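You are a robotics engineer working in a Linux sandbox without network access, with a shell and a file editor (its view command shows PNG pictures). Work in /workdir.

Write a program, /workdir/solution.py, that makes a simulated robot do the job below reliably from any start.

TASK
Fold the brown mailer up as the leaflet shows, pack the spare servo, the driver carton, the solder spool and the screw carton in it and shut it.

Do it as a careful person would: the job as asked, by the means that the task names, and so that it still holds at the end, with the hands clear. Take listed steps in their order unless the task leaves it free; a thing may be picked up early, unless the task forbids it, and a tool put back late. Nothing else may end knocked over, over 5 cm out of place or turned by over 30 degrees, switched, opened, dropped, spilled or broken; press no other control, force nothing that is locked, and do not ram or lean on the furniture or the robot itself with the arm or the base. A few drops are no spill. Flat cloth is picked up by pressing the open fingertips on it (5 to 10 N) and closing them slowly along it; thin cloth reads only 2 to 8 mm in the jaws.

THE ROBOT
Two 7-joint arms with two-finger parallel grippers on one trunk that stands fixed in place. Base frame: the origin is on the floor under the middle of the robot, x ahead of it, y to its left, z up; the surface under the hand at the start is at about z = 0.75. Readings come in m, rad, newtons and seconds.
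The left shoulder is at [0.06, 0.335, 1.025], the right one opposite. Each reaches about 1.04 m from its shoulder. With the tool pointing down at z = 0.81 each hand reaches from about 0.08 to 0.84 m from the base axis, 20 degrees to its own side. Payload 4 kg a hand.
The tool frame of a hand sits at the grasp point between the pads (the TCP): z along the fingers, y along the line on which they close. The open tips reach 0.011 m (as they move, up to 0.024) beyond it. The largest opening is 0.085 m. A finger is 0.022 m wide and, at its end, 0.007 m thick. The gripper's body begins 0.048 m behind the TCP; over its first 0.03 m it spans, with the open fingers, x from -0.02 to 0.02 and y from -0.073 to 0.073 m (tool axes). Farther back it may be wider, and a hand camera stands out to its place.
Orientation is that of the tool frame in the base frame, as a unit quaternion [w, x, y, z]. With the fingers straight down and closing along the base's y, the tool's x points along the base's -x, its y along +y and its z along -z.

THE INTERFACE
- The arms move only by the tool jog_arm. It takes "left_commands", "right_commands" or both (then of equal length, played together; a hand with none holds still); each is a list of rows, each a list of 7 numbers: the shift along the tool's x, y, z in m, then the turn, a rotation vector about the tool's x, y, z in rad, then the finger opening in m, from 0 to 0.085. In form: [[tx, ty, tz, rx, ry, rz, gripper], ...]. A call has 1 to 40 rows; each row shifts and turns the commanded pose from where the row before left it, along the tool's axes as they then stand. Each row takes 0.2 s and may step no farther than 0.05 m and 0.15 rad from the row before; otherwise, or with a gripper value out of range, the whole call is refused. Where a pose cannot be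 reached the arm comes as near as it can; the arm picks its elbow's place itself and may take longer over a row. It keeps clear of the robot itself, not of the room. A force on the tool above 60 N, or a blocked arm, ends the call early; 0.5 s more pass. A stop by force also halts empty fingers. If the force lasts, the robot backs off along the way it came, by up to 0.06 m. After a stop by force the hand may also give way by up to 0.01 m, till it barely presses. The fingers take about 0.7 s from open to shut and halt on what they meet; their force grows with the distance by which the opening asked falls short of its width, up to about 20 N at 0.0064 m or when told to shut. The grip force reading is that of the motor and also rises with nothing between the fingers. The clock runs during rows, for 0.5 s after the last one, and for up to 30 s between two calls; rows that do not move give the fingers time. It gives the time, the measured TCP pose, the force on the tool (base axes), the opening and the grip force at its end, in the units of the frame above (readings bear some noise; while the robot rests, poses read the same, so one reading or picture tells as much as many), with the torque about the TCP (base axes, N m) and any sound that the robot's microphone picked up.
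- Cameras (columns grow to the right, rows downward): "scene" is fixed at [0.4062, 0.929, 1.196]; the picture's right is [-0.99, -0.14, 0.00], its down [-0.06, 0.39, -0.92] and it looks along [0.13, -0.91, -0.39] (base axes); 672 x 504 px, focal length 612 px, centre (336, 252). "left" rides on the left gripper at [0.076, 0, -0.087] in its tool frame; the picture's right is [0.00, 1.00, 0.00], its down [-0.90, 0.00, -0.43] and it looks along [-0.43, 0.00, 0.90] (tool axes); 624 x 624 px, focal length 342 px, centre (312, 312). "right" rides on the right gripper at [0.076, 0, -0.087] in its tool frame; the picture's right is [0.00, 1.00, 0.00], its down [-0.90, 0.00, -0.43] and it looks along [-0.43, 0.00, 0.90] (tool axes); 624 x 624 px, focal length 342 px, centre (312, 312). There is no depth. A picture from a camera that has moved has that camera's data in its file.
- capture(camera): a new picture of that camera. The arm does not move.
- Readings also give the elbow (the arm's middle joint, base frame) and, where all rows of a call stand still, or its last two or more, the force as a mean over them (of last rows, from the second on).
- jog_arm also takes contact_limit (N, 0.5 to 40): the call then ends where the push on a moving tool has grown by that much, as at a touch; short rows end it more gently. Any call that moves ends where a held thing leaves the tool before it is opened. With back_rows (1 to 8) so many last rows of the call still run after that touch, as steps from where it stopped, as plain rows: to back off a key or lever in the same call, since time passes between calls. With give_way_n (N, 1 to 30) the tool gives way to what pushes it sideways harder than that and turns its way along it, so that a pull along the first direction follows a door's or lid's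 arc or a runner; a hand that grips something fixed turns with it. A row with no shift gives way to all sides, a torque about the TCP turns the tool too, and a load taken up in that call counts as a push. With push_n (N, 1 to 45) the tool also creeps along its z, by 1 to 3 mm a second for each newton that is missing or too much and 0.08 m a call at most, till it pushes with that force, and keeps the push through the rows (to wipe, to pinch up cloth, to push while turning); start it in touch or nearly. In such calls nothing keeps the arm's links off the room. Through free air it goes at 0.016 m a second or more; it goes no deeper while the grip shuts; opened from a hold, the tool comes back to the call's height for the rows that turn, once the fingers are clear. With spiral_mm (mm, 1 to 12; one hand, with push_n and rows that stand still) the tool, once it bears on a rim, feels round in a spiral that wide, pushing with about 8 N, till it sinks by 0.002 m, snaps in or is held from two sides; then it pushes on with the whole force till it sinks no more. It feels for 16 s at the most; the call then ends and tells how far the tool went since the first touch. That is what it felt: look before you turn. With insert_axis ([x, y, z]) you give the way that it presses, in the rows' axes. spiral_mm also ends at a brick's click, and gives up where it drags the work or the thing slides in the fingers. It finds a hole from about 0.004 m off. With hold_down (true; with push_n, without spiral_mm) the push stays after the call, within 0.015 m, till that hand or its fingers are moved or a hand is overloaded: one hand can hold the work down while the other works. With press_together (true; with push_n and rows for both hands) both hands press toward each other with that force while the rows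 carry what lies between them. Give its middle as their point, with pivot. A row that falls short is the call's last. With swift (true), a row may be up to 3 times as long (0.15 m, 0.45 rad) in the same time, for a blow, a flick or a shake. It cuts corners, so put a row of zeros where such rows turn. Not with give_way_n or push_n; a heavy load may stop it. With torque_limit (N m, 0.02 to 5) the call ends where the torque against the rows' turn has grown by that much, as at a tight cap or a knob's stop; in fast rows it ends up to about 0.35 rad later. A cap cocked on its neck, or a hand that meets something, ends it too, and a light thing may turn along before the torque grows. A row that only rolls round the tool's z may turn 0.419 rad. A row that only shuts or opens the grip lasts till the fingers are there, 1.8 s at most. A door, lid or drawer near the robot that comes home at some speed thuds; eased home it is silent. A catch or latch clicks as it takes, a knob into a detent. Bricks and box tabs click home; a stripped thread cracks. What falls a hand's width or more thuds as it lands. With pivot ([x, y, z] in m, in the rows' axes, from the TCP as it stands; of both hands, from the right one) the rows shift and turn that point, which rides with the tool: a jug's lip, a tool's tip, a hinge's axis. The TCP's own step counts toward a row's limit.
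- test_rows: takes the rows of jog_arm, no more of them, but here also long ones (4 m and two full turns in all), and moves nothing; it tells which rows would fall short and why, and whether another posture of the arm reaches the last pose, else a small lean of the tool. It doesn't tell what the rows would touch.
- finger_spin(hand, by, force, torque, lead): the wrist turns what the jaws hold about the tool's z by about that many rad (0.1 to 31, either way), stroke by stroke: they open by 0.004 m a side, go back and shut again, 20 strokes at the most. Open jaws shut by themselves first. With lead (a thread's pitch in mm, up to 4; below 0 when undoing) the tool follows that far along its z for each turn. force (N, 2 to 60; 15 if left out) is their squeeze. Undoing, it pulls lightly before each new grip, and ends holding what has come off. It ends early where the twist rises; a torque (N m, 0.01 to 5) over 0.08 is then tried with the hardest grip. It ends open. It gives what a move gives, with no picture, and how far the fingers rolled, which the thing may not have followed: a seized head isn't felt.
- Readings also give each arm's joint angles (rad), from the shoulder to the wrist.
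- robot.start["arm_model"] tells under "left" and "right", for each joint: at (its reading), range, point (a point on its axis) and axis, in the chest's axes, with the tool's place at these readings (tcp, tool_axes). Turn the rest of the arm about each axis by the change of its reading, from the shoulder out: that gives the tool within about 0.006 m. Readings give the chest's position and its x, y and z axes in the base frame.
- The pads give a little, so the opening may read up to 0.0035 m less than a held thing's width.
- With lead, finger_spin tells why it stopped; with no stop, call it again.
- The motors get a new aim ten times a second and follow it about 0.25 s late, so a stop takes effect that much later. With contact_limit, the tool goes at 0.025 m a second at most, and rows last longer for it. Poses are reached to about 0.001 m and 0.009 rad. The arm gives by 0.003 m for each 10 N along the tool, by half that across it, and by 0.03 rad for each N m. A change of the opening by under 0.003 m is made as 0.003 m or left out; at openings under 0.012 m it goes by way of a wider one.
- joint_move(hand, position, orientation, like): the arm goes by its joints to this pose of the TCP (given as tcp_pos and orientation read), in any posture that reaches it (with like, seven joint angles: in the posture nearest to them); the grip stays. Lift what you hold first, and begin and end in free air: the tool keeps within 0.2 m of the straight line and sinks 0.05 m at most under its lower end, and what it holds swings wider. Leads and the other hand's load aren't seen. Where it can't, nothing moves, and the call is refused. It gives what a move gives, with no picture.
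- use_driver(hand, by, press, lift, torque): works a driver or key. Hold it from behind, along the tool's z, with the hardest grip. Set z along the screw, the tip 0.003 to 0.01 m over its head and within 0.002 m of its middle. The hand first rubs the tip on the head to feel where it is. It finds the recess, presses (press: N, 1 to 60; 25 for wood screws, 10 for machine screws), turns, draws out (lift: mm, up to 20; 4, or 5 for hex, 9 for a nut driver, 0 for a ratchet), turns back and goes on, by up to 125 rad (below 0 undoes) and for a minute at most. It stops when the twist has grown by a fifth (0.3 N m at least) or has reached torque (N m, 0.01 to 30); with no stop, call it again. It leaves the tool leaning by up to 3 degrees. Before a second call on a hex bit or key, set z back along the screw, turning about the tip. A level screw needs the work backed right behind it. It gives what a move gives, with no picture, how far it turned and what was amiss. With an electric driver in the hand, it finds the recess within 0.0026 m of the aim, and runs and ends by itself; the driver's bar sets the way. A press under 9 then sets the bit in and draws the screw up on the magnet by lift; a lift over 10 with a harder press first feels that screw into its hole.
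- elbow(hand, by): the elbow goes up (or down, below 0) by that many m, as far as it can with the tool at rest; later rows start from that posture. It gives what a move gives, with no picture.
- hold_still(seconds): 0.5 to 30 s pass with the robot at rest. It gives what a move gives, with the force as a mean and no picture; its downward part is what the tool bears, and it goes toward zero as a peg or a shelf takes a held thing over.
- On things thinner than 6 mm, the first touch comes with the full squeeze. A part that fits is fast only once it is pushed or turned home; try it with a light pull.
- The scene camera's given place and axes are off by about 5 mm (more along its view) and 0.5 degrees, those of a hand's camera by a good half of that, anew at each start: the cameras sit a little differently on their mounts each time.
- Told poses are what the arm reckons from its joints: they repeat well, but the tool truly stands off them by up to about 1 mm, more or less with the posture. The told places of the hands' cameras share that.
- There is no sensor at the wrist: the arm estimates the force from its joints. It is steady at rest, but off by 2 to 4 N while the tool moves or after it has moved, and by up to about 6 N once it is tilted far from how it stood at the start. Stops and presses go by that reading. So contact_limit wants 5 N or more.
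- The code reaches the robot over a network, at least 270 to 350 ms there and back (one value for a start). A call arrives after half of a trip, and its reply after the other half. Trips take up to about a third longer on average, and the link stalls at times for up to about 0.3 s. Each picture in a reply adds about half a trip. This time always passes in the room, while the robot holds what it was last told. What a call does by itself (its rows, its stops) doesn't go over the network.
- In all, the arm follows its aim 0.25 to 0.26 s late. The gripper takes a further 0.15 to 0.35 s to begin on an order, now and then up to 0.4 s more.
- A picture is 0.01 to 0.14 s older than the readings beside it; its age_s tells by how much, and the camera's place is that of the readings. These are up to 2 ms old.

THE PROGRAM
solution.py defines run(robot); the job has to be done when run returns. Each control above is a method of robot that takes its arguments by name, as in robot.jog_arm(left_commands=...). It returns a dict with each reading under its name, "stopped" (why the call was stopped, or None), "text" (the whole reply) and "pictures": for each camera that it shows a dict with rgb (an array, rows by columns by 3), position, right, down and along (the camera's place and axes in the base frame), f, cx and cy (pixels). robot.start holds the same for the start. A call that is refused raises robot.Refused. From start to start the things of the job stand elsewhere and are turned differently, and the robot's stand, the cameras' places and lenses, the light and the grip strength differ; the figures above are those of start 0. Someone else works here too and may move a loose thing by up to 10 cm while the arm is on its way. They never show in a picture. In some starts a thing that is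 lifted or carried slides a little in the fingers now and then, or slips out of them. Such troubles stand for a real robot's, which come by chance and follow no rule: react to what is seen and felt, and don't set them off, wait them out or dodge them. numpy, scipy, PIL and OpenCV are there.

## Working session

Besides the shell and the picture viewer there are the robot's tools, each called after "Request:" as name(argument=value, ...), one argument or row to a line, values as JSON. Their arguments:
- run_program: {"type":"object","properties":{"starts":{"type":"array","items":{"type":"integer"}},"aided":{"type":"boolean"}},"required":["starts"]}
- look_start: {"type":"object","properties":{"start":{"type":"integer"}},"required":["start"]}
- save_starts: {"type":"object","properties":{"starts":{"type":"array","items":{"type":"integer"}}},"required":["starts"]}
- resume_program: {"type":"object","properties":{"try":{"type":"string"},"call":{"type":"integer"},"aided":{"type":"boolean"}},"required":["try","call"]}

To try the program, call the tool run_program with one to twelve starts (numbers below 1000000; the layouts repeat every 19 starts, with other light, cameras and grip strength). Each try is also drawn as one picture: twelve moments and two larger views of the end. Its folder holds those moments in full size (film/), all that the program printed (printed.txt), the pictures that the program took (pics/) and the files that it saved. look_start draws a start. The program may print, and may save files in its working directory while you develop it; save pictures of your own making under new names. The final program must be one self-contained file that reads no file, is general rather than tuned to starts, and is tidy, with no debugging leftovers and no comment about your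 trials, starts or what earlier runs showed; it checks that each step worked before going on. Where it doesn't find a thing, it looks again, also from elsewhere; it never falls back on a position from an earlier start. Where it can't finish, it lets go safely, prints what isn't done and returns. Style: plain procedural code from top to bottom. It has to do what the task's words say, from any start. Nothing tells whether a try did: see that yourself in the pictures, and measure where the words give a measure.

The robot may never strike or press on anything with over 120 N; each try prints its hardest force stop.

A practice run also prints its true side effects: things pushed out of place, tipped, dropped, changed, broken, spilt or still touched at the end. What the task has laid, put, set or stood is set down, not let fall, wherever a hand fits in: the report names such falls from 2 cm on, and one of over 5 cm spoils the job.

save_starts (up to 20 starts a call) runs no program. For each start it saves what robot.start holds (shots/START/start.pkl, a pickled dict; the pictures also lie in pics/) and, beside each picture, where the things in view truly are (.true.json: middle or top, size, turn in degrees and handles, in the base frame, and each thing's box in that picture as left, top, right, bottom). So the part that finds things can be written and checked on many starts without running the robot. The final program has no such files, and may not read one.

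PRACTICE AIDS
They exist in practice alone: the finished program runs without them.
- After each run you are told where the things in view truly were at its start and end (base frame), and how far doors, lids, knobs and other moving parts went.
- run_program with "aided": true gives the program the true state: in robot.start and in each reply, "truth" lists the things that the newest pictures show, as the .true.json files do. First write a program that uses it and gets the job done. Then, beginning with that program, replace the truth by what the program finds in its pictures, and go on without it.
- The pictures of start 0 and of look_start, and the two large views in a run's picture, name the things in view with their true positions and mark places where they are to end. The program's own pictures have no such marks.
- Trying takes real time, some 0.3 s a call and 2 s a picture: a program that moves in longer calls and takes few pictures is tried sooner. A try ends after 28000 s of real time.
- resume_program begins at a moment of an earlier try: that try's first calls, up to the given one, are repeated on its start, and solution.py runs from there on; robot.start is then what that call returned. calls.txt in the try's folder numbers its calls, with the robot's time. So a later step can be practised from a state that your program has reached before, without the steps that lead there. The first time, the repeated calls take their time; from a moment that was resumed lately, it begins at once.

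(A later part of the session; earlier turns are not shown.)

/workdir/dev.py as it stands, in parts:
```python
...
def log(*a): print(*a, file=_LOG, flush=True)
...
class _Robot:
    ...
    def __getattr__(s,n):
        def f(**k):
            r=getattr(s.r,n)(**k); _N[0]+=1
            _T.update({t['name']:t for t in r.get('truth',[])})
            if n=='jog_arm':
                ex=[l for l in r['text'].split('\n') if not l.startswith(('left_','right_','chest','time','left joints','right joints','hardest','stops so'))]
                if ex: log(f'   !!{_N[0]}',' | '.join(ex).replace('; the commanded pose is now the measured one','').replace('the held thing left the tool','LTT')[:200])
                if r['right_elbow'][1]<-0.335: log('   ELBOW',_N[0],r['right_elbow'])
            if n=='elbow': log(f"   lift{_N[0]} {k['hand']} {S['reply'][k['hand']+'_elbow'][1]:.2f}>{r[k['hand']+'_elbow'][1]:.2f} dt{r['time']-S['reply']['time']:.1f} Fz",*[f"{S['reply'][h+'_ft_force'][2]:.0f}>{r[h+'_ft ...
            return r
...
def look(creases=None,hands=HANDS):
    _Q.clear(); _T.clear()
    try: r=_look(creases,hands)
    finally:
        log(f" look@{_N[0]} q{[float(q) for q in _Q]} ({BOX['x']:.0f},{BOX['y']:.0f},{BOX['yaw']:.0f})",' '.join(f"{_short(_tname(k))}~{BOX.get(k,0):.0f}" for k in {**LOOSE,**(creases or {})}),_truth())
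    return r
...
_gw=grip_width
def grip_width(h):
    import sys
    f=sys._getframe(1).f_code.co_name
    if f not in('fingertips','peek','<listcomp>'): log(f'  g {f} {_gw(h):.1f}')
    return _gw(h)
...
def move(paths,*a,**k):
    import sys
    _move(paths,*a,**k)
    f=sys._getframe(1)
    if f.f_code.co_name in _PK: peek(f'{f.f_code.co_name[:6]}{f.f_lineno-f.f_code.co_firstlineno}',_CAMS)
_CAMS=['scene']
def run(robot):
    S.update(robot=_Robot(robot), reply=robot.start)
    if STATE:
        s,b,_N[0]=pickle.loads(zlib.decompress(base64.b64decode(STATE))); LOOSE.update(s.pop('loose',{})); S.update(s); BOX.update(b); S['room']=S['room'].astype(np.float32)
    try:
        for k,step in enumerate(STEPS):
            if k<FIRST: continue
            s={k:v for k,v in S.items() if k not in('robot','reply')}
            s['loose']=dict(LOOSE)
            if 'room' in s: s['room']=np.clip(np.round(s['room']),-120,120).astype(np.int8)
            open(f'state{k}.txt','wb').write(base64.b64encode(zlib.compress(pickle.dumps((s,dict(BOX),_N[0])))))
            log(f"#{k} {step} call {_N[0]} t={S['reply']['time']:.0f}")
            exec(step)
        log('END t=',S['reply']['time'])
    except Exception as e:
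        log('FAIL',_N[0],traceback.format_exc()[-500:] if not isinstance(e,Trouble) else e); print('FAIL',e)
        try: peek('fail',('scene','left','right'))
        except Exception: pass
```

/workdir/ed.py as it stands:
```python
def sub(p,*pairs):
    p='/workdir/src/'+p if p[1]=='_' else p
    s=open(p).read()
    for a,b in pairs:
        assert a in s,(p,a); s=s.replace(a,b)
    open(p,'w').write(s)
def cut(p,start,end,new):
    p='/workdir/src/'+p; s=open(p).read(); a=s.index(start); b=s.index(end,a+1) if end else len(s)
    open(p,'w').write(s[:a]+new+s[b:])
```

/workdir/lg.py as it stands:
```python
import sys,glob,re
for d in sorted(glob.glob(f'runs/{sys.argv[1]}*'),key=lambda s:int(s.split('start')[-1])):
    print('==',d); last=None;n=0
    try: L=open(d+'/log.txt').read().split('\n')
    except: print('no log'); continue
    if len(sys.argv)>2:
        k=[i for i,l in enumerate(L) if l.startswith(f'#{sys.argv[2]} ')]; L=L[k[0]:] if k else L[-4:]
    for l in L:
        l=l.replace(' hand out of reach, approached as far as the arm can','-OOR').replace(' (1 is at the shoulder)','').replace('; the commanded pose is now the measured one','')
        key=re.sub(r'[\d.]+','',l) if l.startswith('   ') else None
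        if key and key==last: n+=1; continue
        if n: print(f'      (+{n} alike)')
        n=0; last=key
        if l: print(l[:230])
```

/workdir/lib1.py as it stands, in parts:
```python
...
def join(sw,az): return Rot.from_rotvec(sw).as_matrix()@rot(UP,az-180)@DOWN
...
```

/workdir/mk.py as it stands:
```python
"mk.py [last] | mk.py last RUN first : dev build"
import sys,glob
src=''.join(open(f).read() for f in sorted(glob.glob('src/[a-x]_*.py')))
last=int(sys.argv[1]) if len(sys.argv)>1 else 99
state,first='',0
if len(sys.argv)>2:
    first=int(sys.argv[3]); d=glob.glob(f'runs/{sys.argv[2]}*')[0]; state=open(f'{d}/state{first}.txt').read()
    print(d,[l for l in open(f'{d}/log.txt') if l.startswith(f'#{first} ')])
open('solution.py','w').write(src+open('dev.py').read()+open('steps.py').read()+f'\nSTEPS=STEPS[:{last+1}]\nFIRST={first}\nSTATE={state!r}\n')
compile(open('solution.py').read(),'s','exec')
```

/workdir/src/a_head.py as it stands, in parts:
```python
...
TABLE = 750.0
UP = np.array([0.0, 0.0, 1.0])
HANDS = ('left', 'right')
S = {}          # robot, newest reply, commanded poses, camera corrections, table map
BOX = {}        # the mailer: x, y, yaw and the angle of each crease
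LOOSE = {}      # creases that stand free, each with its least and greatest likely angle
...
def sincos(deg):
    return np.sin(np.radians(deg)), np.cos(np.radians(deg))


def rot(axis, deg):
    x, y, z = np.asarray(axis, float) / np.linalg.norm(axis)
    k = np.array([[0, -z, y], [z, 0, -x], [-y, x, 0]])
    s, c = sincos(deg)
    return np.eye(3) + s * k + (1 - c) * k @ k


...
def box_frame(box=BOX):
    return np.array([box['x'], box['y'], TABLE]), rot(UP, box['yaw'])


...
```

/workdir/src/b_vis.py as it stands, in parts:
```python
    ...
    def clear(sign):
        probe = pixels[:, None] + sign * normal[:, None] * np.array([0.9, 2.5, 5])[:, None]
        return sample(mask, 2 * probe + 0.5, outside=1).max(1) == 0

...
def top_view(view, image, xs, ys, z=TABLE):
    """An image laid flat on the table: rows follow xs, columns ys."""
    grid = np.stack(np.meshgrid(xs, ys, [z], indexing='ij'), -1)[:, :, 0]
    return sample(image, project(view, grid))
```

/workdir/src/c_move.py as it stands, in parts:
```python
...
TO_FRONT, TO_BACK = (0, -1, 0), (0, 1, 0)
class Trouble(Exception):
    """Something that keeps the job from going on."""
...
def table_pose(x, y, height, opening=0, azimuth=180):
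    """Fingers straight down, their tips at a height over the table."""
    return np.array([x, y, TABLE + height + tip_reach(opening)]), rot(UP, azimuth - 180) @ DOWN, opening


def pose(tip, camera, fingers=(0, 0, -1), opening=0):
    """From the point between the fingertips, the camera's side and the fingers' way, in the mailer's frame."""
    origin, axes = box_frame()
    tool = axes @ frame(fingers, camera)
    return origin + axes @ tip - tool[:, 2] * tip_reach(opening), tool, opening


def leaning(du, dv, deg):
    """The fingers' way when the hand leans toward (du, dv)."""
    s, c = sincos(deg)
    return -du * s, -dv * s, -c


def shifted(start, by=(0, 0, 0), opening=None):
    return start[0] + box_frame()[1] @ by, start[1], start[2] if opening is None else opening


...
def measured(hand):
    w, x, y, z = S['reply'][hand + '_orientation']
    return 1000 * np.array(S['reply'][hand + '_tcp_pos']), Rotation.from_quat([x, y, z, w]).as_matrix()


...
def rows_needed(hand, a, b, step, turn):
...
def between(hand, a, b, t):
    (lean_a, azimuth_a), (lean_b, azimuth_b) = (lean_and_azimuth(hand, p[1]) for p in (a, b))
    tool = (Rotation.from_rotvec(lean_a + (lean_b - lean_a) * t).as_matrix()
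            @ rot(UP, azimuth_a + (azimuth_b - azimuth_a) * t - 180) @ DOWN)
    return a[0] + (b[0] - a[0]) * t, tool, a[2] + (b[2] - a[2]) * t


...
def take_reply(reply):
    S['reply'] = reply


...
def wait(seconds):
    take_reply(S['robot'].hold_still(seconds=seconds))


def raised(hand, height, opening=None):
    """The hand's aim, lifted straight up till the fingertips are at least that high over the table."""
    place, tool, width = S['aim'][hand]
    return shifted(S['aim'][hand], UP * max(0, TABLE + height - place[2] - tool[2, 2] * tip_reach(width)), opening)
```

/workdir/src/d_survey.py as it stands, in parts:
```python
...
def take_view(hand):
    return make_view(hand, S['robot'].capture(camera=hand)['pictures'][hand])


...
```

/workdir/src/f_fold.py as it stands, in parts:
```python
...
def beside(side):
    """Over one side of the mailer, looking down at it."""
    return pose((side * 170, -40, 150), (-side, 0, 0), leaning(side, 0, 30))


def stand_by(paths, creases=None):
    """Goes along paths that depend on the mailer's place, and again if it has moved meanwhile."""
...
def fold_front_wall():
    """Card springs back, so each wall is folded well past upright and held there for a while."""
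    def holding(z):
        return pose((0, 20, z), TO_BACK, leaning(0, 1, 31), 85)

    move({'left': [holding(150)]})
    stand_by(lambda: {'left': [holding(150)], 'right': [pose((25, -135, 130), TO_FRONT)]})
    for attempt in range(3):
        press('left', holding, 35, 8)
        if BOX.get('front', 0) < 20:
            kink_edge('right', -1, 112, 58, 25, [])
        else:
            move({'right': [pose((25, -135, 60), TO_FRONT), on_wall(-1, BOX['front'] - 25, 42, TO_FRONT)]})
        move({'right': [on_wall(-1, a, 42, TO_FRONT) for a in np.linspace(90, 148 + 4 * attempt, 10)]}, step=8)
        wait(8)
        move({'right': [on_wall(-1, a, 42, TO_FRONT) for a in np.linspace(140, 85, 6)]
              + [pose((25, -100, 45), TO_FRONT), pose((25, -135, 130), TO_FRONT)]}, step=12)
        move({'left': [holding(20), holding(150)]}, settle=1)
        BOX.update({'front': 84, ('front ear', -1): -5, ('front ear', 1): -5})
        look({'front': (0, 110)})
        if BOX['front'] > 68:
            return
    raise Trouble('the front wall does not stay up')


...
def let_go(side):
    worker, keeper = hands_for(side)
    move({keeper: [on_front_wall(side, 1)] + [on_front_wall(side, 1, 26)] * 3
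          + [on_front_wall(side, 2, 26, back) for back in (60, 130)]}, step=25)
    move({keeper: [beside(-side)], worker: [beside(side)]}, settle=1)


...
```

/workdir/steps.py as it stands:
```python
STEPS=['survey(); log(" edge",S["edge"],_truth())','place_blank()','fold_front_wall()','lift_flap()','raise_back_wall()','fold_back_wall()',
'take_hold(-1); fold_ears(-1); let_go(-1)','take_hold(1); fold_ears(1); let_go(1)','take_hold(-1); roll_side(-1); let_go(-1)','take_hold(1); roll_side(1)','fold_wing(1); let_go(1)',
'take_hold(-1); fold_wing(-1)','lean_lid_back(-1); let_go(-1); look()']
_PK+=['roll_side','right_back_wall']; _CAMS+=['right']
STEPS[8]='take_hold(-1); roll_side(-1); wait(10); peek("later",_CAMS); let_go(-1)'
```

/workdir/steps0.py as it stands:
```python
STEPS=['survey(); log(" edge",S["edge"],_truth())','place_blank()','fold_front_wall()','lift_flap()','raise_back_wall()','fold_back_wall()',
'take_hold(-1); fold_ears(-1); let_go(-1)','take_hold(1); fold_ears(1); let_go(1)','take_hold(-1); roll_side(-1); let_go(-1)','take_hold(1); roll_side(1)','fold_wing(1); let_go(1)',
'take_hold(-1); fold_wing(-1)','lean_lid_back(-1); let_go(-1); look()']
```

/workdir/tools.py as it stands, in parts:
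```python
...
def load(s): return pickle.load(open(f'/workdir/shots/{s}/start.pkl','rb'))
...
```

View /workdir/v/a.png

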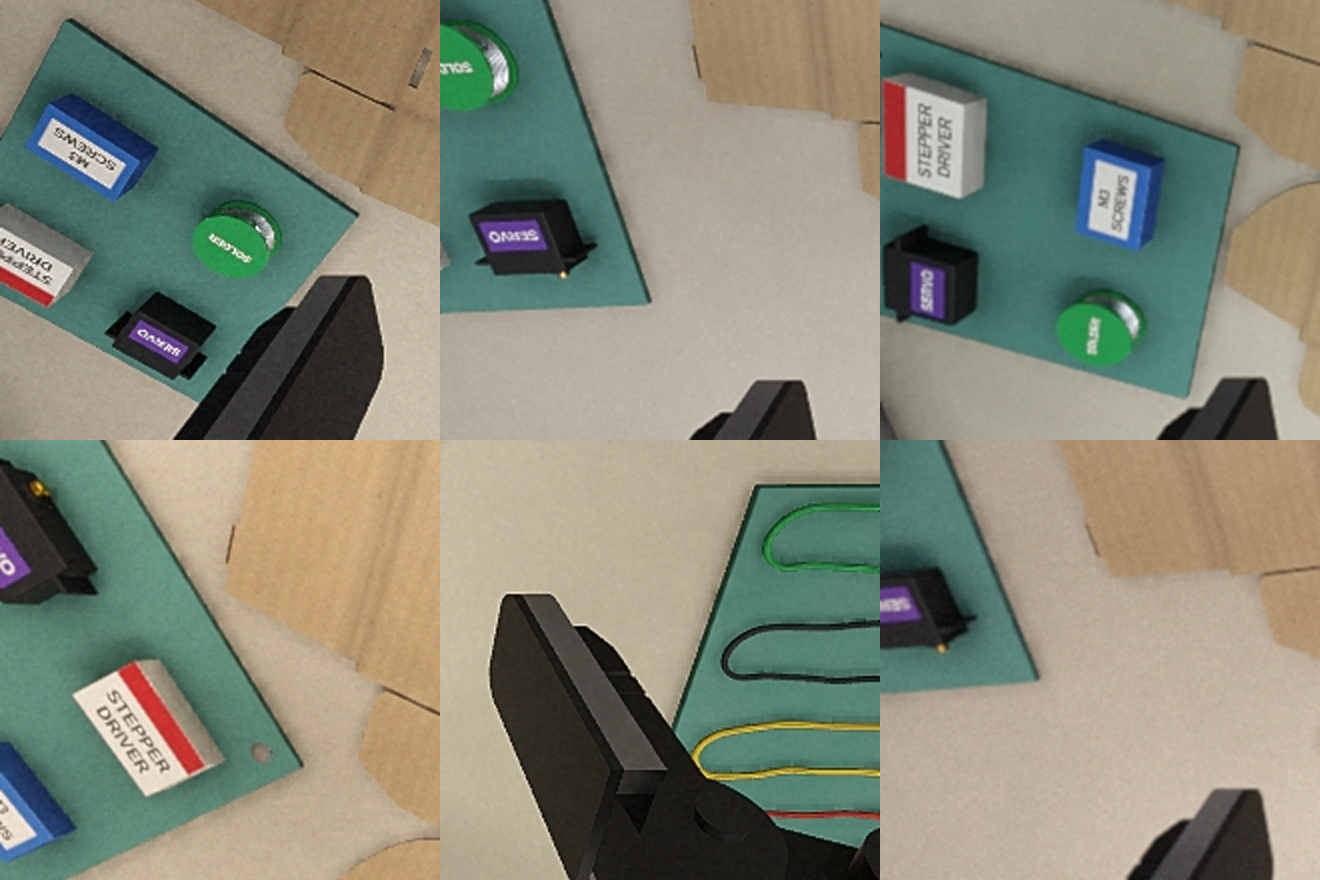

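```bash
cd /workdir && grep -E "grip|  at|^in|^open" runs/038*/printed.txt | cut -c1-220 | head -16; cat > v/col.py <<'E'
import pickle,json,glob,numpy as np,cv2
np.set_printoptions(suppress=True,precision=2,linewidth=200)
D={}
for s in range(19):
    d=pickle.load(open(f'/workdir/shots/{s}/start.pkl','rb'))
    T={}
    for f in glob.glob(f'/workdir/shots/{s}/pics/*.true.json'):
        j=json.load(open(f))
        for t in (j if isinstance(j,list) else j.get('things',j)): T[t['name']]=t
    c=d['pictures']['right']; L=np.log(cv2.GaussianBlur(c['rgb'].astype(np.float32),(0,0),0.7)+4)
    def col(P):
        G=np.asarray(P)-c['position']; Z=G@c['along']; U=c['cx']+c['f']*(G@c['right'])/Z; V=c['cy']+c['f']*(G@c['down'])/Z
        ok=(U>3)&(U<620)&(V>3)&(V<350)
        if ok.mean()<.4: return None
        return np.median(L[V[ok].astype(int),U[ok].astype(int)],0)
    def pts(t,us,vs,z):
        a=np.radians(t['yaw']); R=np.array([[np.cos(a),-np.sin(a)],[np.sin(a),np.cos(a)]])
        g=np.stack(np.meshgrid(us,vs),-1).reshape(-1,2)/1000@R.T+t['centre'][:2]; return np.c_[g,np.full(len(g),z)]
    if 'picking board' not in T: continue
    b=T['picking board']; ring=np.vstack([pts(b,np.linspace(-100,100,9),[-115,115],.75),pts(b,[-105,105],np.linspace(-100,100,9),.75)])
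    tab=col(ring)
    if tab is None: continue
    out={'table':tab,'teal':col(pts(b,np.linspace(-70,70,9),[0,85,-85],.756)),'card':col(pts(T['brown mailer'],np.linspace(-60,60,5),[-30,0,30],.753))}
    for n,k,us,vs,z in (('spare servo','purple',[-10,-5,5,10],[-8,-6,3],.776),('spare servo','black',[-15,0,15],[12,14],.776),('driver carton','white',np.linspace(-20,20,7),[-14,-10,-5,0],.773),('driver carton','red',[-15,0,15],[13,14],.773),('solder spool','green',[-10,0,10],[-10,10],.774),('screw carton','blue',[-15,0,15],[-14,14],.773)):
        if n in T: out[k]=col(pts(T[n],us,vs,z))
    for k,v in out.items():
        if v is not None: e=v-(0 if k=='table' else tab); D.setdefault(k,[]).append([e[0]-e[1],e[2]-e[1],e[1]])
for k,v in D.items():
    v=np.array(v); print(k,len(v),np.percentile(v,[5,25,50,75,95],0).T)
E
python3 v/col.py | tr -d '\n' | sed 's/]]/]]\n/g'
```

```text
grip l: [-200.4   -1.5  201.2] F[ 1.  -0.5 -1.7] g0.0 ey0.56 r: [392.8  70.9  14.5] F[4.2 0.7 1.4] g54.0 ey-0.30
in l: [-200.4   -1.5  201.2] F[ 1.3 -0.7 -1.5] g0.0 ey0.56 r: [-28.1  22.4  15.5] F[ 1.6  0.8 -2. ] g54.0 ey-0.07
open l: [-200.4   -1.5  201.2] F[ 1.4 -0.6 -1.5] g0.0 ey0.56 r: [-28.1  22.8  16.7] F[ 2.5  0.3 -0.9] g59.1 ey-0.07
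   at [-29.  23.  13.] -91.0 0
grip l: [-200.4   -1.5  201.2] F[ 1.9 -1.  -1. ] g0.0 ey0.56 r: [476.7  71.8  13.5] F[ 1.2  0.2 -0.2] g49.2 ey-0.35
in l: [-200.4   -1.5  201.2] F[ 0.6 -1.1  0.5] g0.0 ey0.56 r: [-30.3 -16.9  15.2] F[0.8 2.  0.1] g49.2 ey-0.07
open l: [-200.4   -1.5  201.2] F[ 0.5 -1.   0.4] g0.0 ey0.56 r: [-30.2 -16.9  16.4] F[1.  1.9 0.2] g55.2 ey-0.07
   at [-31. -17.  11.] -90.0 0
grip l: [-200.4   -1.5  201.2] F[ 0.3 -0.9 -0.7] g0.0 ey0.56 r: [393.9 -19.7  14.2] F[ 1.9  1.3 -1.7] g39.9 ey-0.29
in l: [-200.5   -1.4  201.1] F[ 1.9 -1.6  0.1] g0.0 ey0.56 r: [29.5 22.7 14.9] F[ 0.5  0.3 -2.4] g39.9 ey-0.05
open l: [-200.5   -1.4  201.1] F[ 1.9 -1.6  0. ] g0.0 ey0.56 r: [29.6 22.7 15.7] F[ 0.   2.1 -1. ] g44.7 ey-0.05
   at [31. 23. 12.] -91.0 0
grip l: [-200.5   -1.4  201.1] F[ 1.2 -0.8 -0.7] g0.0 ey0.56 r: [477.2 -19.1  14.1] F[ 1.8  0.8 -1.7] g48.0 ey-0.33
in l: [-200.5   -1.4  201.1] F[ 1.  -0.3  0.1] g0.0 ey0.56 r: [ 29.8 -17.7  14.8] F[ 2.2  0.3 -0.6] g48.0 ey-0.05
open l: [-200.5   -1.4  201.1] F[ 1.  -0.3  0.1] g0.0 ey0.56 r: [ 29.5 -17.6  15.8] F[2.1 0.2 0.1] g52.8 ey-0.05
   at [ 30. -17.  11.] -90.0 0
table 16 [[-0.02  0.02  0.05  0.06  0.08] [-0.15 -0.11 -0.1  -0.08 -0.05] [ 5.12  5.15  5.22  5.25  5.34]]
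teal 16 [[-0.5  -0.49 -0.47 -0.46 -0.44] [ 0.01  0.02  0.02  0.02  0.03] [-0.3  -0.27 -0.26 -0.24 -0.24]]
card 1 [[ 0.1   0.1   0.1   0.1   0.1 ] [-0.17 -0.17 -0.17 -0.17 -0.17] [-0.06 -0.06 -0.06 -0.06 -0.06]]
white 16 [[-0.04 -0.04 -0.04 -0.03 -0.02] [ 0.04  0.06  0.07  0.08  0.09] [ 0.08  0.18  0.2   0.25  0.26]]
red 15 [[ 0.07  0.43  0.71  0.97  1.43] [ 0.04  0.07  0.1   0.13  0.18] [-1.45 -0.92 -0.64 -0.4  -0.1 ]]
green 16 [[-1.09 -1.04 -0.94 -0.83 -0.71] [-0.48 -0.44 -0.41 -0.37 -0.35] [-0.14 -0.11 -0.09 -0.06  0.  ]]
blue 16 [[-0.69 -0.51 -0.44 -0.29 -0.14] [ 0.17  0.23  0.37  0.48  0.56] [-0.5  -0.46 -0.33 -0.19  0.02]]
purple 14 [[ 0.05  0.09  0.21  0.24  0.3 ] [ 0.29  0.37  0.58  0.66  0.78] [-0.84 -0.67 -0.54 -0.32 -0.2 ]]
black 13 [[-0.08 -0.05 -0.04 -0.03 -0.01] [ 0.06  0.07  0.09  0.1   0.11] [-1.36 -1.22 -1.07 -0.94 -0.89]]
```

```bash
cd /workdir && cat > src/g_pack.py <<'E'


# ---------------------------------------------------------------- packing

# Each spare's length and height, and its place in the mailer.
SPARES = {'spare servo': (54, 20, (-28, 23)), 'driver carton': (50, 17, (-30, -17)),
          'solder spool': (40, 18, (30, 23)), 'screw carton': (48, 17, (30, -17))}
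BOARD = 6
SEARCH_POSTS = [(400, -130), (490, -130), (340, -190), (420, 20)]


def spare_colours(view, name):
    """The pixels of a spare's bright mark, those of all its colours, and those of the picking board."""
    red, green, blue = np.moveaxis(np.log(view['rgb'] + 4), 2, 0)
    a, b, tint = red - green, blue - green, view['warmth'] - S['table warmth'][view['hand']]
    light = green - np.percentile(green, 80)
    marks = {'spare servo': (a > 0.12) & (b > 0.25), 'driver carton': (a > 0.6) & (b > -0.3),
             'solder spool': (a < -0.55) & (b < -0.3), 'screw carton': (a < -0.25) & (b > 0.2)}
    label = cv2.morphologyEx(np.uint8(marks['screw carton']), cv2.MORPH_CLOSE, np.ones((45, 45))) > 0
    bodies = {'spare servo': (light < -0.75) & (np.abs(a) < 0.2) & (tint < 0.1),
              'driver carton': (light > -0.45) & (tint < -0.05) & (a > -0.15) & (b < 0.1) & ~label}
    return marks[name], marks[name] | bodies.get(name, False), (a < -0.3) & (np.abs(b + 0.08) < 0.15)


def find_spare(view, name, near, radius, floor=BOARD):
    """The likeliest patch of a spare's colours: its middle, long axis, length and what it lies on."""
    xs, ys = (c + np.arange(-radius, radius, 1.0) for c in near)
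    mark, body, board = (top_view(view, np.float32(mask), xs, ys, TABLE + floor + SPARES[name][1]) > 0.5
                         for mask in spare_colours(view, name))
    body = cv2.morphologyEx(np.uint8(body & (xs > S['edge'])[:, None]), cv2.MORPH_CLOSE, np.ones((3, 3)))
    patches = []
    for outline in cv2.findContours(body, cv2.RETR_EXTERNAL, cv2.CHAIN_APPROX_SIMPLE)[0]:
        patch = cv2.drawContours(np.zeros_like(body), [outline], 0, 1, -1) if cv2.contourArea(outline) > 450 else 0 * body
        if (patch & body).sum() > 400 and 25 < max(cv2.minAreaRect(outline)[1]) < 78:
            marked = (patch & mark).sum() > 80
            patches.append((np.linalg.norm(np.argwhere(patch).mean(0) - radius) - 1000 * marked, len(patches), patch))
    if not patches:
        return None
    rank, _, patch = min(patches)
    axes = np.linalg.eigh(np.cov(np.argwhere(patch & mark if rank < 0 else patch).T))[1]
    low, high = np.percentile(np.argwhere(patch) @ axes, (0.3, 99.7), axis=0)
    around = cv2.dilate(patch, np.ones((17, 17))) > patch
    return {'middle': axes @ (low + high) / 2 + (xs[0], ys[0]), 'axis': axes[:, 1], 'length': (high - low)[1] + 1,
            'marked': rank < 0, 'floor': BOARD * (board[around].mean() > 0.3)}


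def in_mailer(point):
    origin, axes = box_frame()
    return (np.abs((point - origin[:2]) @ axes[:2, :2]) < (75, 53)).all()


def over_slot(u, v, z, lean=0, opening=0, width=0):
    """Over a place in the mailer, leaning toward its middle so that the knuckles clear the side wall."""
    place, tool, _ = pose((u, v, z), TO_FRONT, leaning(-np.sign(u), 0, lean), width or opening)
    return place, tool, opening


def is_packed(name):
    move({'right': [raised('right', 110), over_slot(0, 20, 150, opening=85)]}, settle=1)
    spare = find_spare(take_view('right'), name, (BOX['x'], BOX['y']), 80, 3)
    return spare is not None and in_mailer(spare['middle'])


def locate_spare(name):
    """Looks for a spare on the table, from several places if need be, and then from right above it."""
    for trusting in (False, True):
        for post in SEARCH_POSTS:
            move({'right': [raised('right', 130), table_pose(*post, 300, 85)]}, settle=1)
            spare = find_spare(take_view('right'), name, S.get(name, post), 330)
            if spare is None or not (spare['marked'] or trusting) or in_mailer(spare['middle']):
                continue
            move({'right': [table_pose(*(spare['middle'] + (76, 0)), 130, 85)]}, settle=1)
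            spare = find_spare(take_view('right'), name, spare['middle'], 150)
            if spare is not None and not in_mailer(spare['middle']):
                S[name] = spare['middle']
                return spare
    raise Trouble(f'the {name} was not found')


def lower(hand, goal, newtons=6):
    """Goes straight to a pose unless it touches something first. Tells by how much it fell short."""
    start = S['aim'][hand]
    track = [between(hand, start, goal, t) for t in np.linspace(0, 1, 1 + rows_needed(hand, start, goal, 5, 3))]
    take_reply(S['robot'].jog_arm(**{hand + '_commands': list(map(row_between, track, track[1:]))}, contact_limit=newtons))
    S['aim'][hand] = goal
    if S['reply']['stopped'] or 'out of reach' in S['reply']['text']:
        S['aim'] = {hand: (*measured(hand), aim[2]) for hand, aim in S['aim'].items()}
    return np.linalg.norm(S['aim'][hand][0] - goal[0])


def pick_up(name):
    """Takes a spare by its ends. Tells how high over its underside the fingertips are, or None."""
    length, height, _ = SPARES[name]
    spare = locate_spare(name)
    axis = (0, 1) if name == 'solder spool' and spare['marked'] else spare['axis']
    azimuth = (np.degrees(np.arctan2(axis[1], axis[0])) + 70) % 180 + 20

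    def at(z, opening=length + 14):
        return (*table_pose(*spare['middle'], spare['floor'] + z, length, azimuth)[:2], opening)

    move({'right': [at(110), at(height + 22)]}, settle=1)
    again = find_spare(take_view('right'), name, spare['middle'], 60, spare['floor'])
    if again is None or np.linalg.norm(again['middle'] - spare['middle']) > 9:
        return None
    short = lower('right', at(8))
    if short < 4:
        move({'right': [at(8 + short, 0)]}, settle=5)
        if grip_width('right') > 12:
            return 8 + short
    move({'right': [at(8 + short)] * 4 + [at(60)]})


def put_in(name, grip_height):
    """Carries the held spare over the side wall and sets it down by touch."""
    u, v = SPARES[name][2]
    width = grip_width('right')

    def at(u, v, z, lean=8, opening=0):
        return over_slot(u, v, z, lean, opening, width)

    for path in ([raised('right', 55)], [raised('right', 85), at(170, -20, 85, 0)], [at(u, -15, 85, 0), at(u, v, 80), at(u, v, 58)]):
        move({'right': path}, step=30)
        if grip_width('right') < 12:
            return
    lower('right', at(u, v, grip_height + width / 14))
    move({'right': [shifted(S['aim']['right'], opening=width + 5)]}, settle=4)
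    move({'right': [at(0.7 * u, v, 70, 8, width + 5), at(0.7 * u, -15, 110, 0, width + 5)]})


def pack():
    move({'left': [pose((-230, -40, 190), (1, 0, 0), leaning(-1, 0, 15))]})
    waiting = list(SPARES)
    for _ in range(12):
        name = waiting.pop(0)
        grip_height = pick_up(name)
        if grip_height is not None:
            put_in(name, grip_height)
        if grip_height is None or not is_packed(name):
            waiting.append(name)
        if not waiting:
            return
    raise Trouble('not packed: ' + ', '.join(waiting))
E
cat > src/h_shut.py <<'E'


# ---------------------------------------------------------------- shutting
# Points are (v, z). The left hand's back finger guides the lid while its front finger folds the flap.

LID_CREASE = np.array([55, 59.5])


def along_and_out(angle):
    """For a panel tipped forward from upright: the way along it, and the way out of its outer face."""
    s, c = sincos(angle)
    return np.array([-s, c]), np.array([c, s])


def back_finger_at(point, opening, lean):
    return pose((-10, *(point - opening / 2 * along_and_out(lean)[1])), (1, 0, 0), leaning(0, -1, lean), opening)


def behind_crease(lid, lean, overlap):
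    """The back finger reaches down behind the crease between lid and flap."""
    up, out = along_and_out(lean)
    return back_finger_at(LID_CREASE + (2, 0) + 105 * along_and_out(lid)[0] + 1.5 * out - overlap * up, 85, lean)


def on_lid(lid, distance, opening, lean):
    along, out = along_and_out(lid)
    return back_finger_at(LID_CREASE + distance * along + 1.5 * out, opening, lean)


def folding_flap(lid, flap, radius, lean=18):
    """One fingertip on the lid and the other on the flap."""
    (along, out), (flap_along, flap_out) = along_and_out(lid), along_and_out(lid + flap)
    gap = 105 * along - 1.5 * out + radius * flap_along + 1.5 * flap_out
    distance, opening = np.linalg.solve(np.column_stack([along, -along_and_out(lean)[1]]), gap)
    return on_lid(lid, distance, min(opening, 85), lean)


def on_side_wall(out, z):
    return pose((out, -12, z), TO_FRONT, leaning(1, 0, 30))


def shut_lid():
    """Tips the lid forward, folds its flap in behind the front wall and presses it home."""
    stand_by(lambda: {side: [beside(s)] for side, s in zip(HANDS, (-1, 1))})
    first = behind_crease(BOX['lid'], -8, 10)
    move({'right': [on_side_wall(115, 110), on_side_wall(89, 68)],
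          'left': [pose((-170, 60, 250), (1, 0, 0), opening=85), shifted(first, (0, 25, 70)), shifted(first, (0, 25, 0))]})
    move({'right': [on_side_wall(85.5, 61), on_side_wall(83, 53)]}, step=3, settle=1)
    move({'left': [first] + [behind_crease(*p) for p in ((-25, -6, 13), (-10, -4, 15), (5, -2, 16), (20, 0, 15))]
          + [on_lid(lid, distance, 85, 0) for lid, distance in ((35, 93), (45, 96), (53, 98))]}, step=10)
    move({'left': [on_lid(53, 98, 65, 0)] + [on_lid(53, 98, 48, 0)] * 3 + [on_lid(53, 98, 48, 6)]}, step=5)
    move({'left': [folding_flap(53, 60, 44, 15), folding_flap(53, 75, 44), folding_flap(53, 90, 43)]}, step=3, settle=2)
    move({'left': [folding_flap(53, 102, 42), folding_flap(53, 113, 40)]}, step=3, settle=2)
    move({'left': [folding_flap(57, 113, 38), folding_flap(61, 112, 36), folding_flap(65, 110, 33)]}, step=3, settle=2)
    move({'left': [on_lid(*p) for p in ((68, 55, 70, 15), (72, 62, 85, 10), (80, 72, 85, 4), (88, 80, 85, 0), (94, 82, 85, 0))]},
         step=4, settle=2)
    move({'left': [raised('left', 160), beside(-1)], 'right': [on_side_wall(89, 68), beside(1)]}, settle=1)
    BOX.update(lid=91, flap=90)
    LOOSE.clear()
    look({'lid': (-40, 92), 'flap': (30, 110)})
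E
python3 - <<'E'
from ed import *
sub('f_fold.py',("np.linspace(90, 148 + 4 * attempt, 10)]}, step=8)\n        wait(8)","np.linspace(90, 153 + 3 * attempt, 10)]}, step=8)\n        wait(20)"),
("BOX.update({'front': 84, ('front ear', -1): -5, ('front ear', 1): -5})","BOX.update({'front': 87, ('front ear', -1): -8, ('front ear', 1): -8})"))
s=open('steps0.py').read().replace("let_go(-1); look()']","let_go(-1); look()','pack()','shut_lid()']")
open('steps0.py','w').write(s)
sub('dev.py',("def run(robot):","""_fs=find_spare
def find_spare(view,name,near,radius,*a):
    r=_fs(view,name,near,radius,*a); t=_T.get(name); s='none'
    if r and t:
        A=rot(UP,t['yaw'])[:2,:2]; e=(r['middle']-1000*np.array(t['centre'][:2]))@A
        s=f"err{e} yaw{(np.degrees(np.arctan2(*r['axis'][::-1]))-t['yaw']+90)%180-90:.0f} L{r['length']:.0f} m{int(r['marked'])} f{r['floor']}"
    if t and (radius==80 or not r): s+=f" true{(1000*np.array(t['centre'])-box_frame()[0])@box_frame()[1]} {t['yaw']:.0f} tilt{t['tilt']}"
    log(f'  {name[:6]}@{_N[0]} r{radius}',s); return r
_lo=lower
def lower(h,*a):
    r=_lo(h,*a); log(f'  lower {r:.1f}',S['reply'][h+'_ft_force']); return r
def run(robot):"""),("if f not in('fingertips','peek','<listcomp>'):","if f not in('fingertips','peek','<listcomp>','put_in') and not(f=='take_hold' and 2<_gw(h)<4):"),
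("if ex: log(","if ex and 'contact_limit' not in k: log("))
E
cp steps0.py steps.py; python3 mk.py
```

```text
(no output)
```

Request:
run_program(
  starts=[0,12,14],
  aided=true,
)

```text
start 0: the program ran to its end; ended at 746 s after 316 calls; force stops 0; side effects: none; picture: runs/053_start0/film.png
truly, at the start (base frame, m): brown mailer middle [0.459, 0.173, 0.751], turned 61.0 degrees; spare servo middle [0.61, -0.079, 0.766], turned -132.0 degrees; brown mailer inside top [0.456, 0.175, 0.753], turned 61.0 degrees; driver carton middle [0.554, -0.142, 0.764], turned -132.0 degrees; solder spool middle [0.542, -0.019, 0.765], turned -132.0 degrees; screw carton middle [0.486, -0.082, 0.764], turned -132.0 degrees; picking board middle [0.548, -0.081, 0.753], turned -132.0 degrees; brown mailer left inner wall middle [0.374, 0.018, 0.751], turned to 0.0 degrees (shut 90.0, open 0.0); brown mailer back wall middle [0.386, 0.213, 0.751], turned to -0.0 degrees (shut 90.0, open 0.0); brown mailer left front ear middle [0.481, 0.043, 0.751], turned to -0.0 degrees (shut 90.0, open 0.0); brown mailer left wall top middle [0.389, 0.046, 0.751], turned to 0.0 degrees (shut 90.0, open 0.0); brown mailer right back ear middle [0.438, 0.303, 0.751], turned to 0.0 degrees (shut 90.0, open 0.0); brown mailer lid middle [0.315, 0.252, 0.751], turned to -0.0 degrees (shut 90.0, open 0.0); brown mailer left back ear middle [0.338, 0.122, 0.751], turned to 0.0 degrees (shut 90.0, open 0.0); brown mailer left outer wall middle [0.405, 0.074, 0.751], turned to -0.0 degrees (shut 90.0, open 0.0); brown mailer right outer wall middle [0.513, 0.272, 0.751], turned to -0.0 degrees (shut 90.0, open 0.0)
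truly, at the end (base frame, m): brown mailer left wall top middle [0.371, 0.257, 0.81], turned to 80.8 degrees (shut 90.0, open 0.0); brown mailer right wall top middle [0.378, 0.097, 0.81], turned to 80.6 degrees (shut 90.0, open 0.0); brown mailer left outer wall middle [0.371, 0.26, 0.781], turned to 89.6 degrees (shut 90.0, open 0.0); brown mailer left inner wall middle [0.371, 0.253, 0.782], turned to 98.4 degrees (shut 90.0, open 0.0); brown mailer left lid wing middle [0.372, 0.246, 0.786], turned to 98.1 degrees (shut 90.0, open 0.0); brown mailer right front ear middle [0.347, 0.096, 0.779], turned to 89.5 degrees (shut 90.0, open 0.0); brown mailer right outer wall middle [0.378, 0.094, 0.781], turned to 89.6 degrees (shut 90.0, open 0.0); brown mailer right inner wall middle [0.378, 0.101, 0.782], turned to 98.6 degrees (shut 90.0, open 0.0); brown mailer right lid wing middle [0.378, 0.108, 0.786], turned to 98.0 degrees (shut 90.0, open 0.0); brown mailer lid middle [0.375, 0.177, 0.807], turned to 91.2 degrees (shut 90.0, open 0.0); brown mailer front wall middle [0.32, 0.175, 0.78], turned to 89.1 degrees (shut 90.0, open 0.0); brown mailer tuck flap middle [0.323, 0.175, 0.779], turned to 88.3 degrees (shut 90.0, open 0.0); brown mailer back wall middle [0.428, 0.179, 0.781], turned to 91.3 degrees (shut 90.0, open 0.0); picking board middle [0.548, -0.081, 0.753], turned -132.0 degrees
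truly, parts that move: brown mailer left inner wall turns from 90 (shut) to 0 (open) degrees: 0 at the start, 0 to 108.4 on the way, 98.4 at the end; brown mailer back wall turns from 90 (shut) to 0 (open) degrees: -0 at the start, -0 to 153.5 on the way, 91.3 at the end; brown mailer left front ear turns from 90 (shut) to 0 (open) degrees: -0 at the start, -12.5 to 153.9 on the way, 89.5 at the end; brown mailer left wall top turns from 90 (shut) to 0 (open) degrees: 0 at the start, 0 to 99.1 on the way, 80.8 at the end; brown mailer right back ear turns from 90 (shut) to 0 (open) degrees: 0 at the start, -49.4 to 148.9 on the way, 89.5 at the end; brown mailer lid turns from 90 (shut) to 0 (open) degrees: -0 at the start, -41.1 to 91.2 on the way, 91.2 at the end; brown mailer left back ear turns from 90 (shut) to 0 (open) degrees: 0 at the start, -49.4 to 146.5 on the way, 89.5 at the end; brown mailer left outer wall turns from 90 (shut) to 0 (open) degrees: -0 at the start, -0 to 90.4 on the way, 89.6 at the end

start 12: the program ran to its end; ended at 123 s after 58 calls; force stops 1, the hardest at 60 N; side effects: spares box is still touched; picture: runs/053_start12/film.png
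truly, at the start (base frame, m): brown mailer middle [0.49, 0.14, 0.751], turned -156.0 degrees; spare servo middle [0.59, -0.243, 0.766], turned -94.0 degrees; brown mailer inside top [0.491, 0.136, 0.753], turned -156.0 degrees; driver carton middle [0.585, -0.327, 0.764], turned -94.0 degrees; solder spool middle [0.5, -0.238, 0.765], turned -94.0 degrees; screw carton middle [0.495, -0.322, 0.764], turned -94.0 degrees; brown mailer right back ear middle [0.428, 0.023, 0.751], turned to 0.0 degrees (shut 90.0, open 0.0); brown mailer right outer wall middle [0.387, 0.094, 0.751], turned to -0.0 degrees (shut 90.0, open 0.0); brown mailer back wall middle [0.524, 0.064, 0.751], turned to -0.0 degrees (shut 90.0, open 0.0); picking board middle [0.543, -0.283, 0.753], turned -94.0 degrees; brown mailer right wall top middle [0.357, 0.081, 0.751], turned to 0.0 degrees (shut 90.0, open 0.0); brown mailer right inner wall middle [0.328, 0.068, 0.751], turned to 0.0 degrees (shut 90.0, open 0.0); brown mailer right front ear middle [0.362, 0.173, 0.751], turned to -0.0 degrees (shut 90.0, open 0.0); brown mailer front wall middle [0.456, 0.216, 0.751], turned to 0.0 degrees (shut 90.0, open 0.0); brown mailer right lid wing middle [0.472, -0.049, 0.751], turned to 0.0 degrees (shut 90.0, open 0.0); brown mailer lid middle [0.557, -0.01, 0.751], turned to -0.0 degrees (shut 90.0, open 0.0)
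truly, at the end (base frame, m): brown mailer middle [0.423, 0.156, 0.751], turned -90.0 degrees; spare servo middle [0.59, -0.243, 0.766], turned -94.0 degrees; brown mailer inside top [0.427, 0.156, 0.753], turned -90.0 degrees; driver carton middle [0.585, -0.327, 0.764], turned -94.0 degrees; solder spool middle [0.5, -0.238, 0.765], turned -94.0 degrees; brown mailer back wall middle [0.506, 0.156, 0.752], turned to 0.0 degrees (shut 90.0, open 0.0); brown mailer front wall middle [0.341, 0.155, 0.756], turned to 9.7 degrees (shut 90.0, open 0.0); brown mailer right front ear middle [0.342, 0.052, 0.756], turned to 0.0 degrees (shut 90.0, open 0.0); brown mailer left outer wall middle [0.423, 0.268, 0.752], turned to 0.1 degrees (shut 90.0, open 0.0); brown mailer left back ear middle [0.504, 0.259, 0.752], turned to 0.1 degrees (shut 90.0, open 0.0); brown mailer right outer wall middle [0.423, 0.043, 0.752], turned to 0.5 degrees (shut 90.0, open 0.0); brown mailer right back ear middle [0.505, 0.052, 0.752], turned to 0.2 degrees (shut 90.0, open 0.0); brown mailer lid middle [0.587, 0.156, 0.752], turned to -0.0 degrees (shut 90.0, open 0.0); brown mailer left front ear middle [0.341, 0.259, 0.756], turned to 0.2 degrees (shut 90.0, open 0.0); brown mailer left wall top middle [0.423, 0.3, 0.752], turned to -0.0 degrees (shut 90.0, open 0.0); brown mailer right wall top middle [0.423, 0.011, 0.752], turned to 0.0 degrees (shut 90.0, open 0.0)
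truly, parts that move: brown mailer right back ear turns from 90 (shut) to 0 (open) degrees: 0 at the start, 0 to 0.2 on the way, 0.2 at the end; brown mailer right outer wall turns from 90 (shut) to 0 (open) degrees: -0 at the start, -0 to 0.5 on the way, 0.5 at the end; brown mailer back wall turns from 90 (shut) to 0 (open) degrees: -0 at the start, -0 to -0 on the way, 0 at the end; brown mailer right wall top turns from 90 (shut) to 0 (open) degrees: 0 at the start, 0 to 0 on the way, 0 at the end; brown mailer right inner wall turns from 90 (shut) to 0 (open) degrees: 0 at the start, 0 to 0 on the way, 0 at the end; brown mailer right front ear turns from 90 (shut) to 0 (open) degrees: -0 at the start, -0 to -0 on the way, 0 at the end; brown mailer front wall turns from 90 (shut) to 0 (open) degrees: 0 at the start, 0 to 26.6 on the way, 9.7 at the end; brown mailer right lid wing turns from 90 (shut) to 0 (open) degrees: 0 at the start, 0 to 0.1 on the way, 0.1 at the end
FAIL a move was stopped: stopped in row 3 (left hand): the force on the tool passed its limit at 60 N (the readings are from after the stop); the commanded pose is now the measured one

start 14: the program ran to its end; ended at 100 s after 57 calls; force stops 1, the hardest at 60 N; side effects: spares box is still touched; picture: runs/053_start14/film.png
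truly, at the start (base frame, m): brown mailer middle [0.359, 0.238, 0.751], turned -83.0 degrees; spare servo middle [0.445, -0.059, 0.766], turned -85.0 degrees; brown mailer inside top [0.363, 0.238, 0.753], turned -83.0 degrees; driver carton middle [0.452, -0.142, 0.764], turned -85.0 degrees; solder spool middle [0.355, -0.066, 0.765], turned -85.0 degrees; screw carton middle [0.362, -0.15, 0.764], turned -85.0 degrees; brown mailer back wall middle [0.441, 0.248, 0.751], turned to -0.0 degrees (shut 90.0, open 0.0); brown mailer lid middle [0.522, 0.259, 0.751], turned to -0.0 degrees (shut 90.0, open 0.0); brown mailer left lid wing middle [0.511, 0.351, 0.751], turned to 0.0 degrees (shut 90.0, open 0.0); brown mailer left back ear middle [0.427, 0.351, 0.751], turned to 0.0 degrees (shut 90.0, open 0.0); brown mailer right lid wing middle [0.534, 0.166, 0.751], turned to 0.0 degrees (shut 90.0, open 0.0); brown mailer right back ear middle [0.453, 0.145, 0.751], turned to 0.0 degrees (shut 90.0, open 0.0); brown mailer tuck flap middle [0.599, 0.268, 0.751], turned to -0.0 degrees (shut 90.0, open 0.0); brown mailer left outer wall middle [0.345, 0.349, 0.751], turned to -0.0 degrees (shut 90.0, open 0.0); brown mailer right outer wall middle [0.373, 0.126, 0.751], turned to -0.0 degrees (shut 90.0, open 0.0); brown mailer left wall top middle [0.34, 0.382, 0.751], turned to 0.0 degrees (shut 90.0, open 0.0)
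truly, at the end (base frame, m): brown mailer middle [0.343, 0.2, 0.751], turned -89.0 degrees; spare servo middle [0.445, -0.059, 0.766], turned -85.0 degrees; brown mailer inside top [0.347, 0.2, 0.753], turned -89.0 degrees; driver carton middle [0.452, -0.142, 0.764], turned -85.0 degrees; brown mailer back wall middle [0.426, 0.201, 0.752], turned to 0.0 degrees (shut 90.0, open 0.0); brown mailer front wall middle [0.261, 0.199, 0.757], turned to 10.9 degrees (shut 90.0, open 0.0); brown mailer right front ear middle [0.263, 0.095, 0.757], turned to 0.0 degrees (shut 90.0, open 0.0); brown mailer right outer wall middle [0.344, 0.087, 0.752], turned to 0.5 degrees (shut 90.0, open 0.0); brown mailer left outer wall middle [0.342, 0.312, 0.752], turned to 0.1 degrees (shut 90.0, open 0.0); brown mailer right back ear middle [0.426, 0.097, 0.752], turned to 0.2 degrees (shut 90.0, open 0.0); brown mailer left back ear middle [0.424, 0.304, 0.752], turned to 0.1 degrees (shut 90.0, open 0.0); brown mailer lid middle [0.508, 0.201, 0.752], turned to -0.0 degrees (shut 90.0, open 0.0); brown mailer left front ear middle [0.261, 0.303, 0.757], turned to 0.0 degrees (shut 90.0, open 0.0); brown mailer right wall top middle [0.345, 0.055, 0.752], turned to -0.0 degrees (shut 90.0, open 0.0); brown mailer left wall top middle [0.342, 0.345, 0.752], turned to 0.0 degrees (shut 90.0, open 0.0); brown mailer right lid wing middle [0.509, 0.108, 0.752], turned to 0.0 degrees (shut 90.0, open 0.0)
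truly, parts that move: brown mailer back wall turns from 90 (shut) to 0 (open) degrees: -0 at the start, -0 to -0 on the way, 0 at the end; brown mailer lid turns from 90 (shut) to 0 (open) degrees: -0 at the start, -0 to -0 on the way, -0 at the end; brown mailer left lid wing turns from 90 (shut) to 0 (open) degrees: 0 at the start, 0 to 0 on the way, 0 at the end; brown mailer left back ear turns from 90 (shut) to 0 (open) degrees: 0 at the start, 0 to 0.1 on the way, 0.1 at the end; brown mailer right lid wing turns from 90 (shut) to 0 (open) degrees: 0 at the start, 0 to 0 on the way, 0 at the end; brown mailer right back ear turns from 90 (shut) to 0 (open) degrees: 0 at the start, 0 to 0.2 on the way, 0.2 at the end; brown mailer tuck flap turns from 90 (shut) to 0 (open) degrees: -0 at the start, -0 to -0 on the way, -0 at the end; brown mailer left outer wall turns from 90 (shut) to 0 (open) degrees: -0 at the start, -0 to 0.1 on the way, 0.1 at the end
FAIL a move was stopped: stopped in row 3 (left hand): the force on the tool passed its limit at 60 N (the readings are from after the stop); the commanded pose is now the measured one
```

```bash
cd /workdir; python3 lg.py 053 | grep -v "^#[0-9] \|look@.*q\[0\.[89]\|  press\|lift" | cut -c1-170
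```

```text
== runs/053_start0
 edge 285.0 err -0.1,0.6,-0.1 | 
  kinked [ 0.9 20.2  7.9] F[-0.2  5.9 29. ] [  26.1 -116.3   25.1] F[  2.5 -11.5  -0.6]
  kinked [ -0.8 219.9  28.3] F[-0.1  6.1  1.6] [ -2.1 -20.1   6.3] F[ 1.5 -6.9 13.4]
  g raise_back_wall 3.3
   !!104 stopped in row 3 (right hand): LTT
 look@107 q[0.7, 0.7, 0.7] (415,193,-87) BW~92 FW~81 err -0.2,-0.1,-0.3 | 
 look@110 q[0.7, 0.7, 0.7] (415,193,-87) BW~91 LID~2 FW~81 err 0.2,-0.3,-0.3 | FW=81 RBE=-26 TF=6
 look@115 q[0.75, 0.75] (372,182,-90) BW~89 LID~2 err 0.2,-1.0,-0.1 | BW=90 FW=90
 look@130 q[0.74, 0.74, 0.74] (373,182,-90) BW~83 LID~1 FW~84 err -0.1,-0.7,0.1 | FW=84
 look@135 q[0.68, 0.71, 0.71] (375,319,-90) BW~82 LID~2 err -0.6,-0.7,-0.3 | FW=90
 look@145 q[0.79] (375,319,-90) BW~84 LID~-1 RFE~87 RBE~87 err -1.0,-0.7,-0.4 | RBE=86 RFE=88
  g roll_side 9.6
  g roll_side 9.3
#10 fold_wing(1); let_go(1) call 198 t=493
   !!200 heard: click, click
  g fold_wing 7.2
#11 take_hold(-1); fold_wing(-1) call 206 t=516
  g fold_wing 7.5
#12 lean_lid_back(-1); let_go(-1); look() call 220 t=547
   !!223 heard: click, click
#13 pack() call 229 t=569
  spare @233 r330 err[ 5.1 -3.2] yaw-1 L48 m1 f6
  spare @236 r150 err[ 1.5 -1.5] yaw0 L48 m1 f6
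  spare @238 r60 err[ 0.9 -4.5] yaw0 L50 m1 f6
  lower 0.0 [-0.8, -0.6, 0.7]
  g pick_up 54.0
  lower 0.0 [-1.4, -1.1, 4.4]
  spare @248 r80 err[ 0.  -1.9] yaw-1 L49 m1 f0 true[-29.3  26.   13. ] -92 tilt0
  driver@250 r330 err[ 1.3 -3.9] yaw0 L53 m1 f6
  driver@253 r150 err[ 0.3 -2.4] yaw0 L51 m1 f6
  driver@255 r60 err[ 0.6 -4.4] yaw-0 L51 m1 f6
  lower 0.0 [0.0, -0.5, 1.1]
  g pick_up 49.2
  lower 4.2 [0.5, -0.6, 1.3]
  driver@265 r80 err[-0.3 -0.5] yaw-2 L51 m1 f0 true[-31.8 -13.1  11. ] -91 tilt0
  solder@267 r330 err[ 5.7 -2.4] yaw-33 L48 m1 f6
  solder@270 r150 err[ 0.4 -1.2] yaw74 L41 m1 f6
  solder@272 r60 err[ 3.1 -2.9] yaw-60 L46 m1 f6
  lower 0.0 [0.2, -0.5, 1.5]
  g pick_up 39.6
  lower 3.9 [-1.2, -1.0, 2.2]
  solder@282 r80 err[ 0.9 -2.4] yaw-72 L44 m1 f0 true[29.7 23.8 12. ] -133 tilt0
  screw @284 r330 err[ 7.2 -9.3] yaw35 L56 m1 f6
  screw @287 r150 err[ 1.  -2.3] yaw1 L50 m1 f6
  screw @289 r60 err[ 0.9 -4.7] yaw-1 L50 m1 f6
  lower 0.0 [-0.8, -0.8, 2.0]
  g pick_up 48.0
  lower 2.6 [-0.9, 0.4, 1.8]
  screw @299 r80 err[-1.4 -1.4] yaw4 L49 m1 f0 true[ 29.3 -15.3  11. ] -91 tilt0
#14 shut_lid() call 299 t=704
   !!309 stopped in row 7 (left hand): LTT
END t= 745.0
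== runs/053_start12
 edge 288.0 err 0.2,0.5,-0.1 | 
  kinked [-2.3 21.8  7.7] F[-1.2  5.4 27.2] [  26.9 -116.7   25.3] F[  1.3 -13.8   0.9]
   !!55 stopped in row 3 (left hand): the force on the tool passed its limit at 60 N (the readings are from after the stop)
FAIL 55 a move was stopped: stopped in row 3 (left hand): the force on the tool passed its limit at 60 N (the readings are from after the stop)
 peek fail err 0.8,-0.3,-0.3 | FW=10 l:[-2.3 22.9  8.6] F[-0.3 -0.3  0.4] g85.2 r:[  27.5 -111.3   30.2] F[ 1.  -0.2  0.1] g0.0
== runs/053_start14
 edge 186.0 err 0.1,-0.9,0.7 | 
  kinked [ 1.2 20.9  8.2] F[-0.4  6.9 33.3] [  24.1 -116.2   27.2] F[  0.6 -14.5   2. ]
   !!54 stopped in row 3 (left hand): the force on the tool passed its limit at 60 N (the readings are from after the stop)
FAIL 54 a move was stopped: stopped in row 3 (left hand): the force on the tool passed its limit at 60 N (the readings are from after the stop)
 peek fail err -1.2,-0.6,-0.3 | FW=11 l:[ 1.9 21.5  8.7] F[-0.7  0.2  2.5] g85.2 r:[  24.8 -109.4   33.7] F[-1.   0.2 -0.8] g0.0
```

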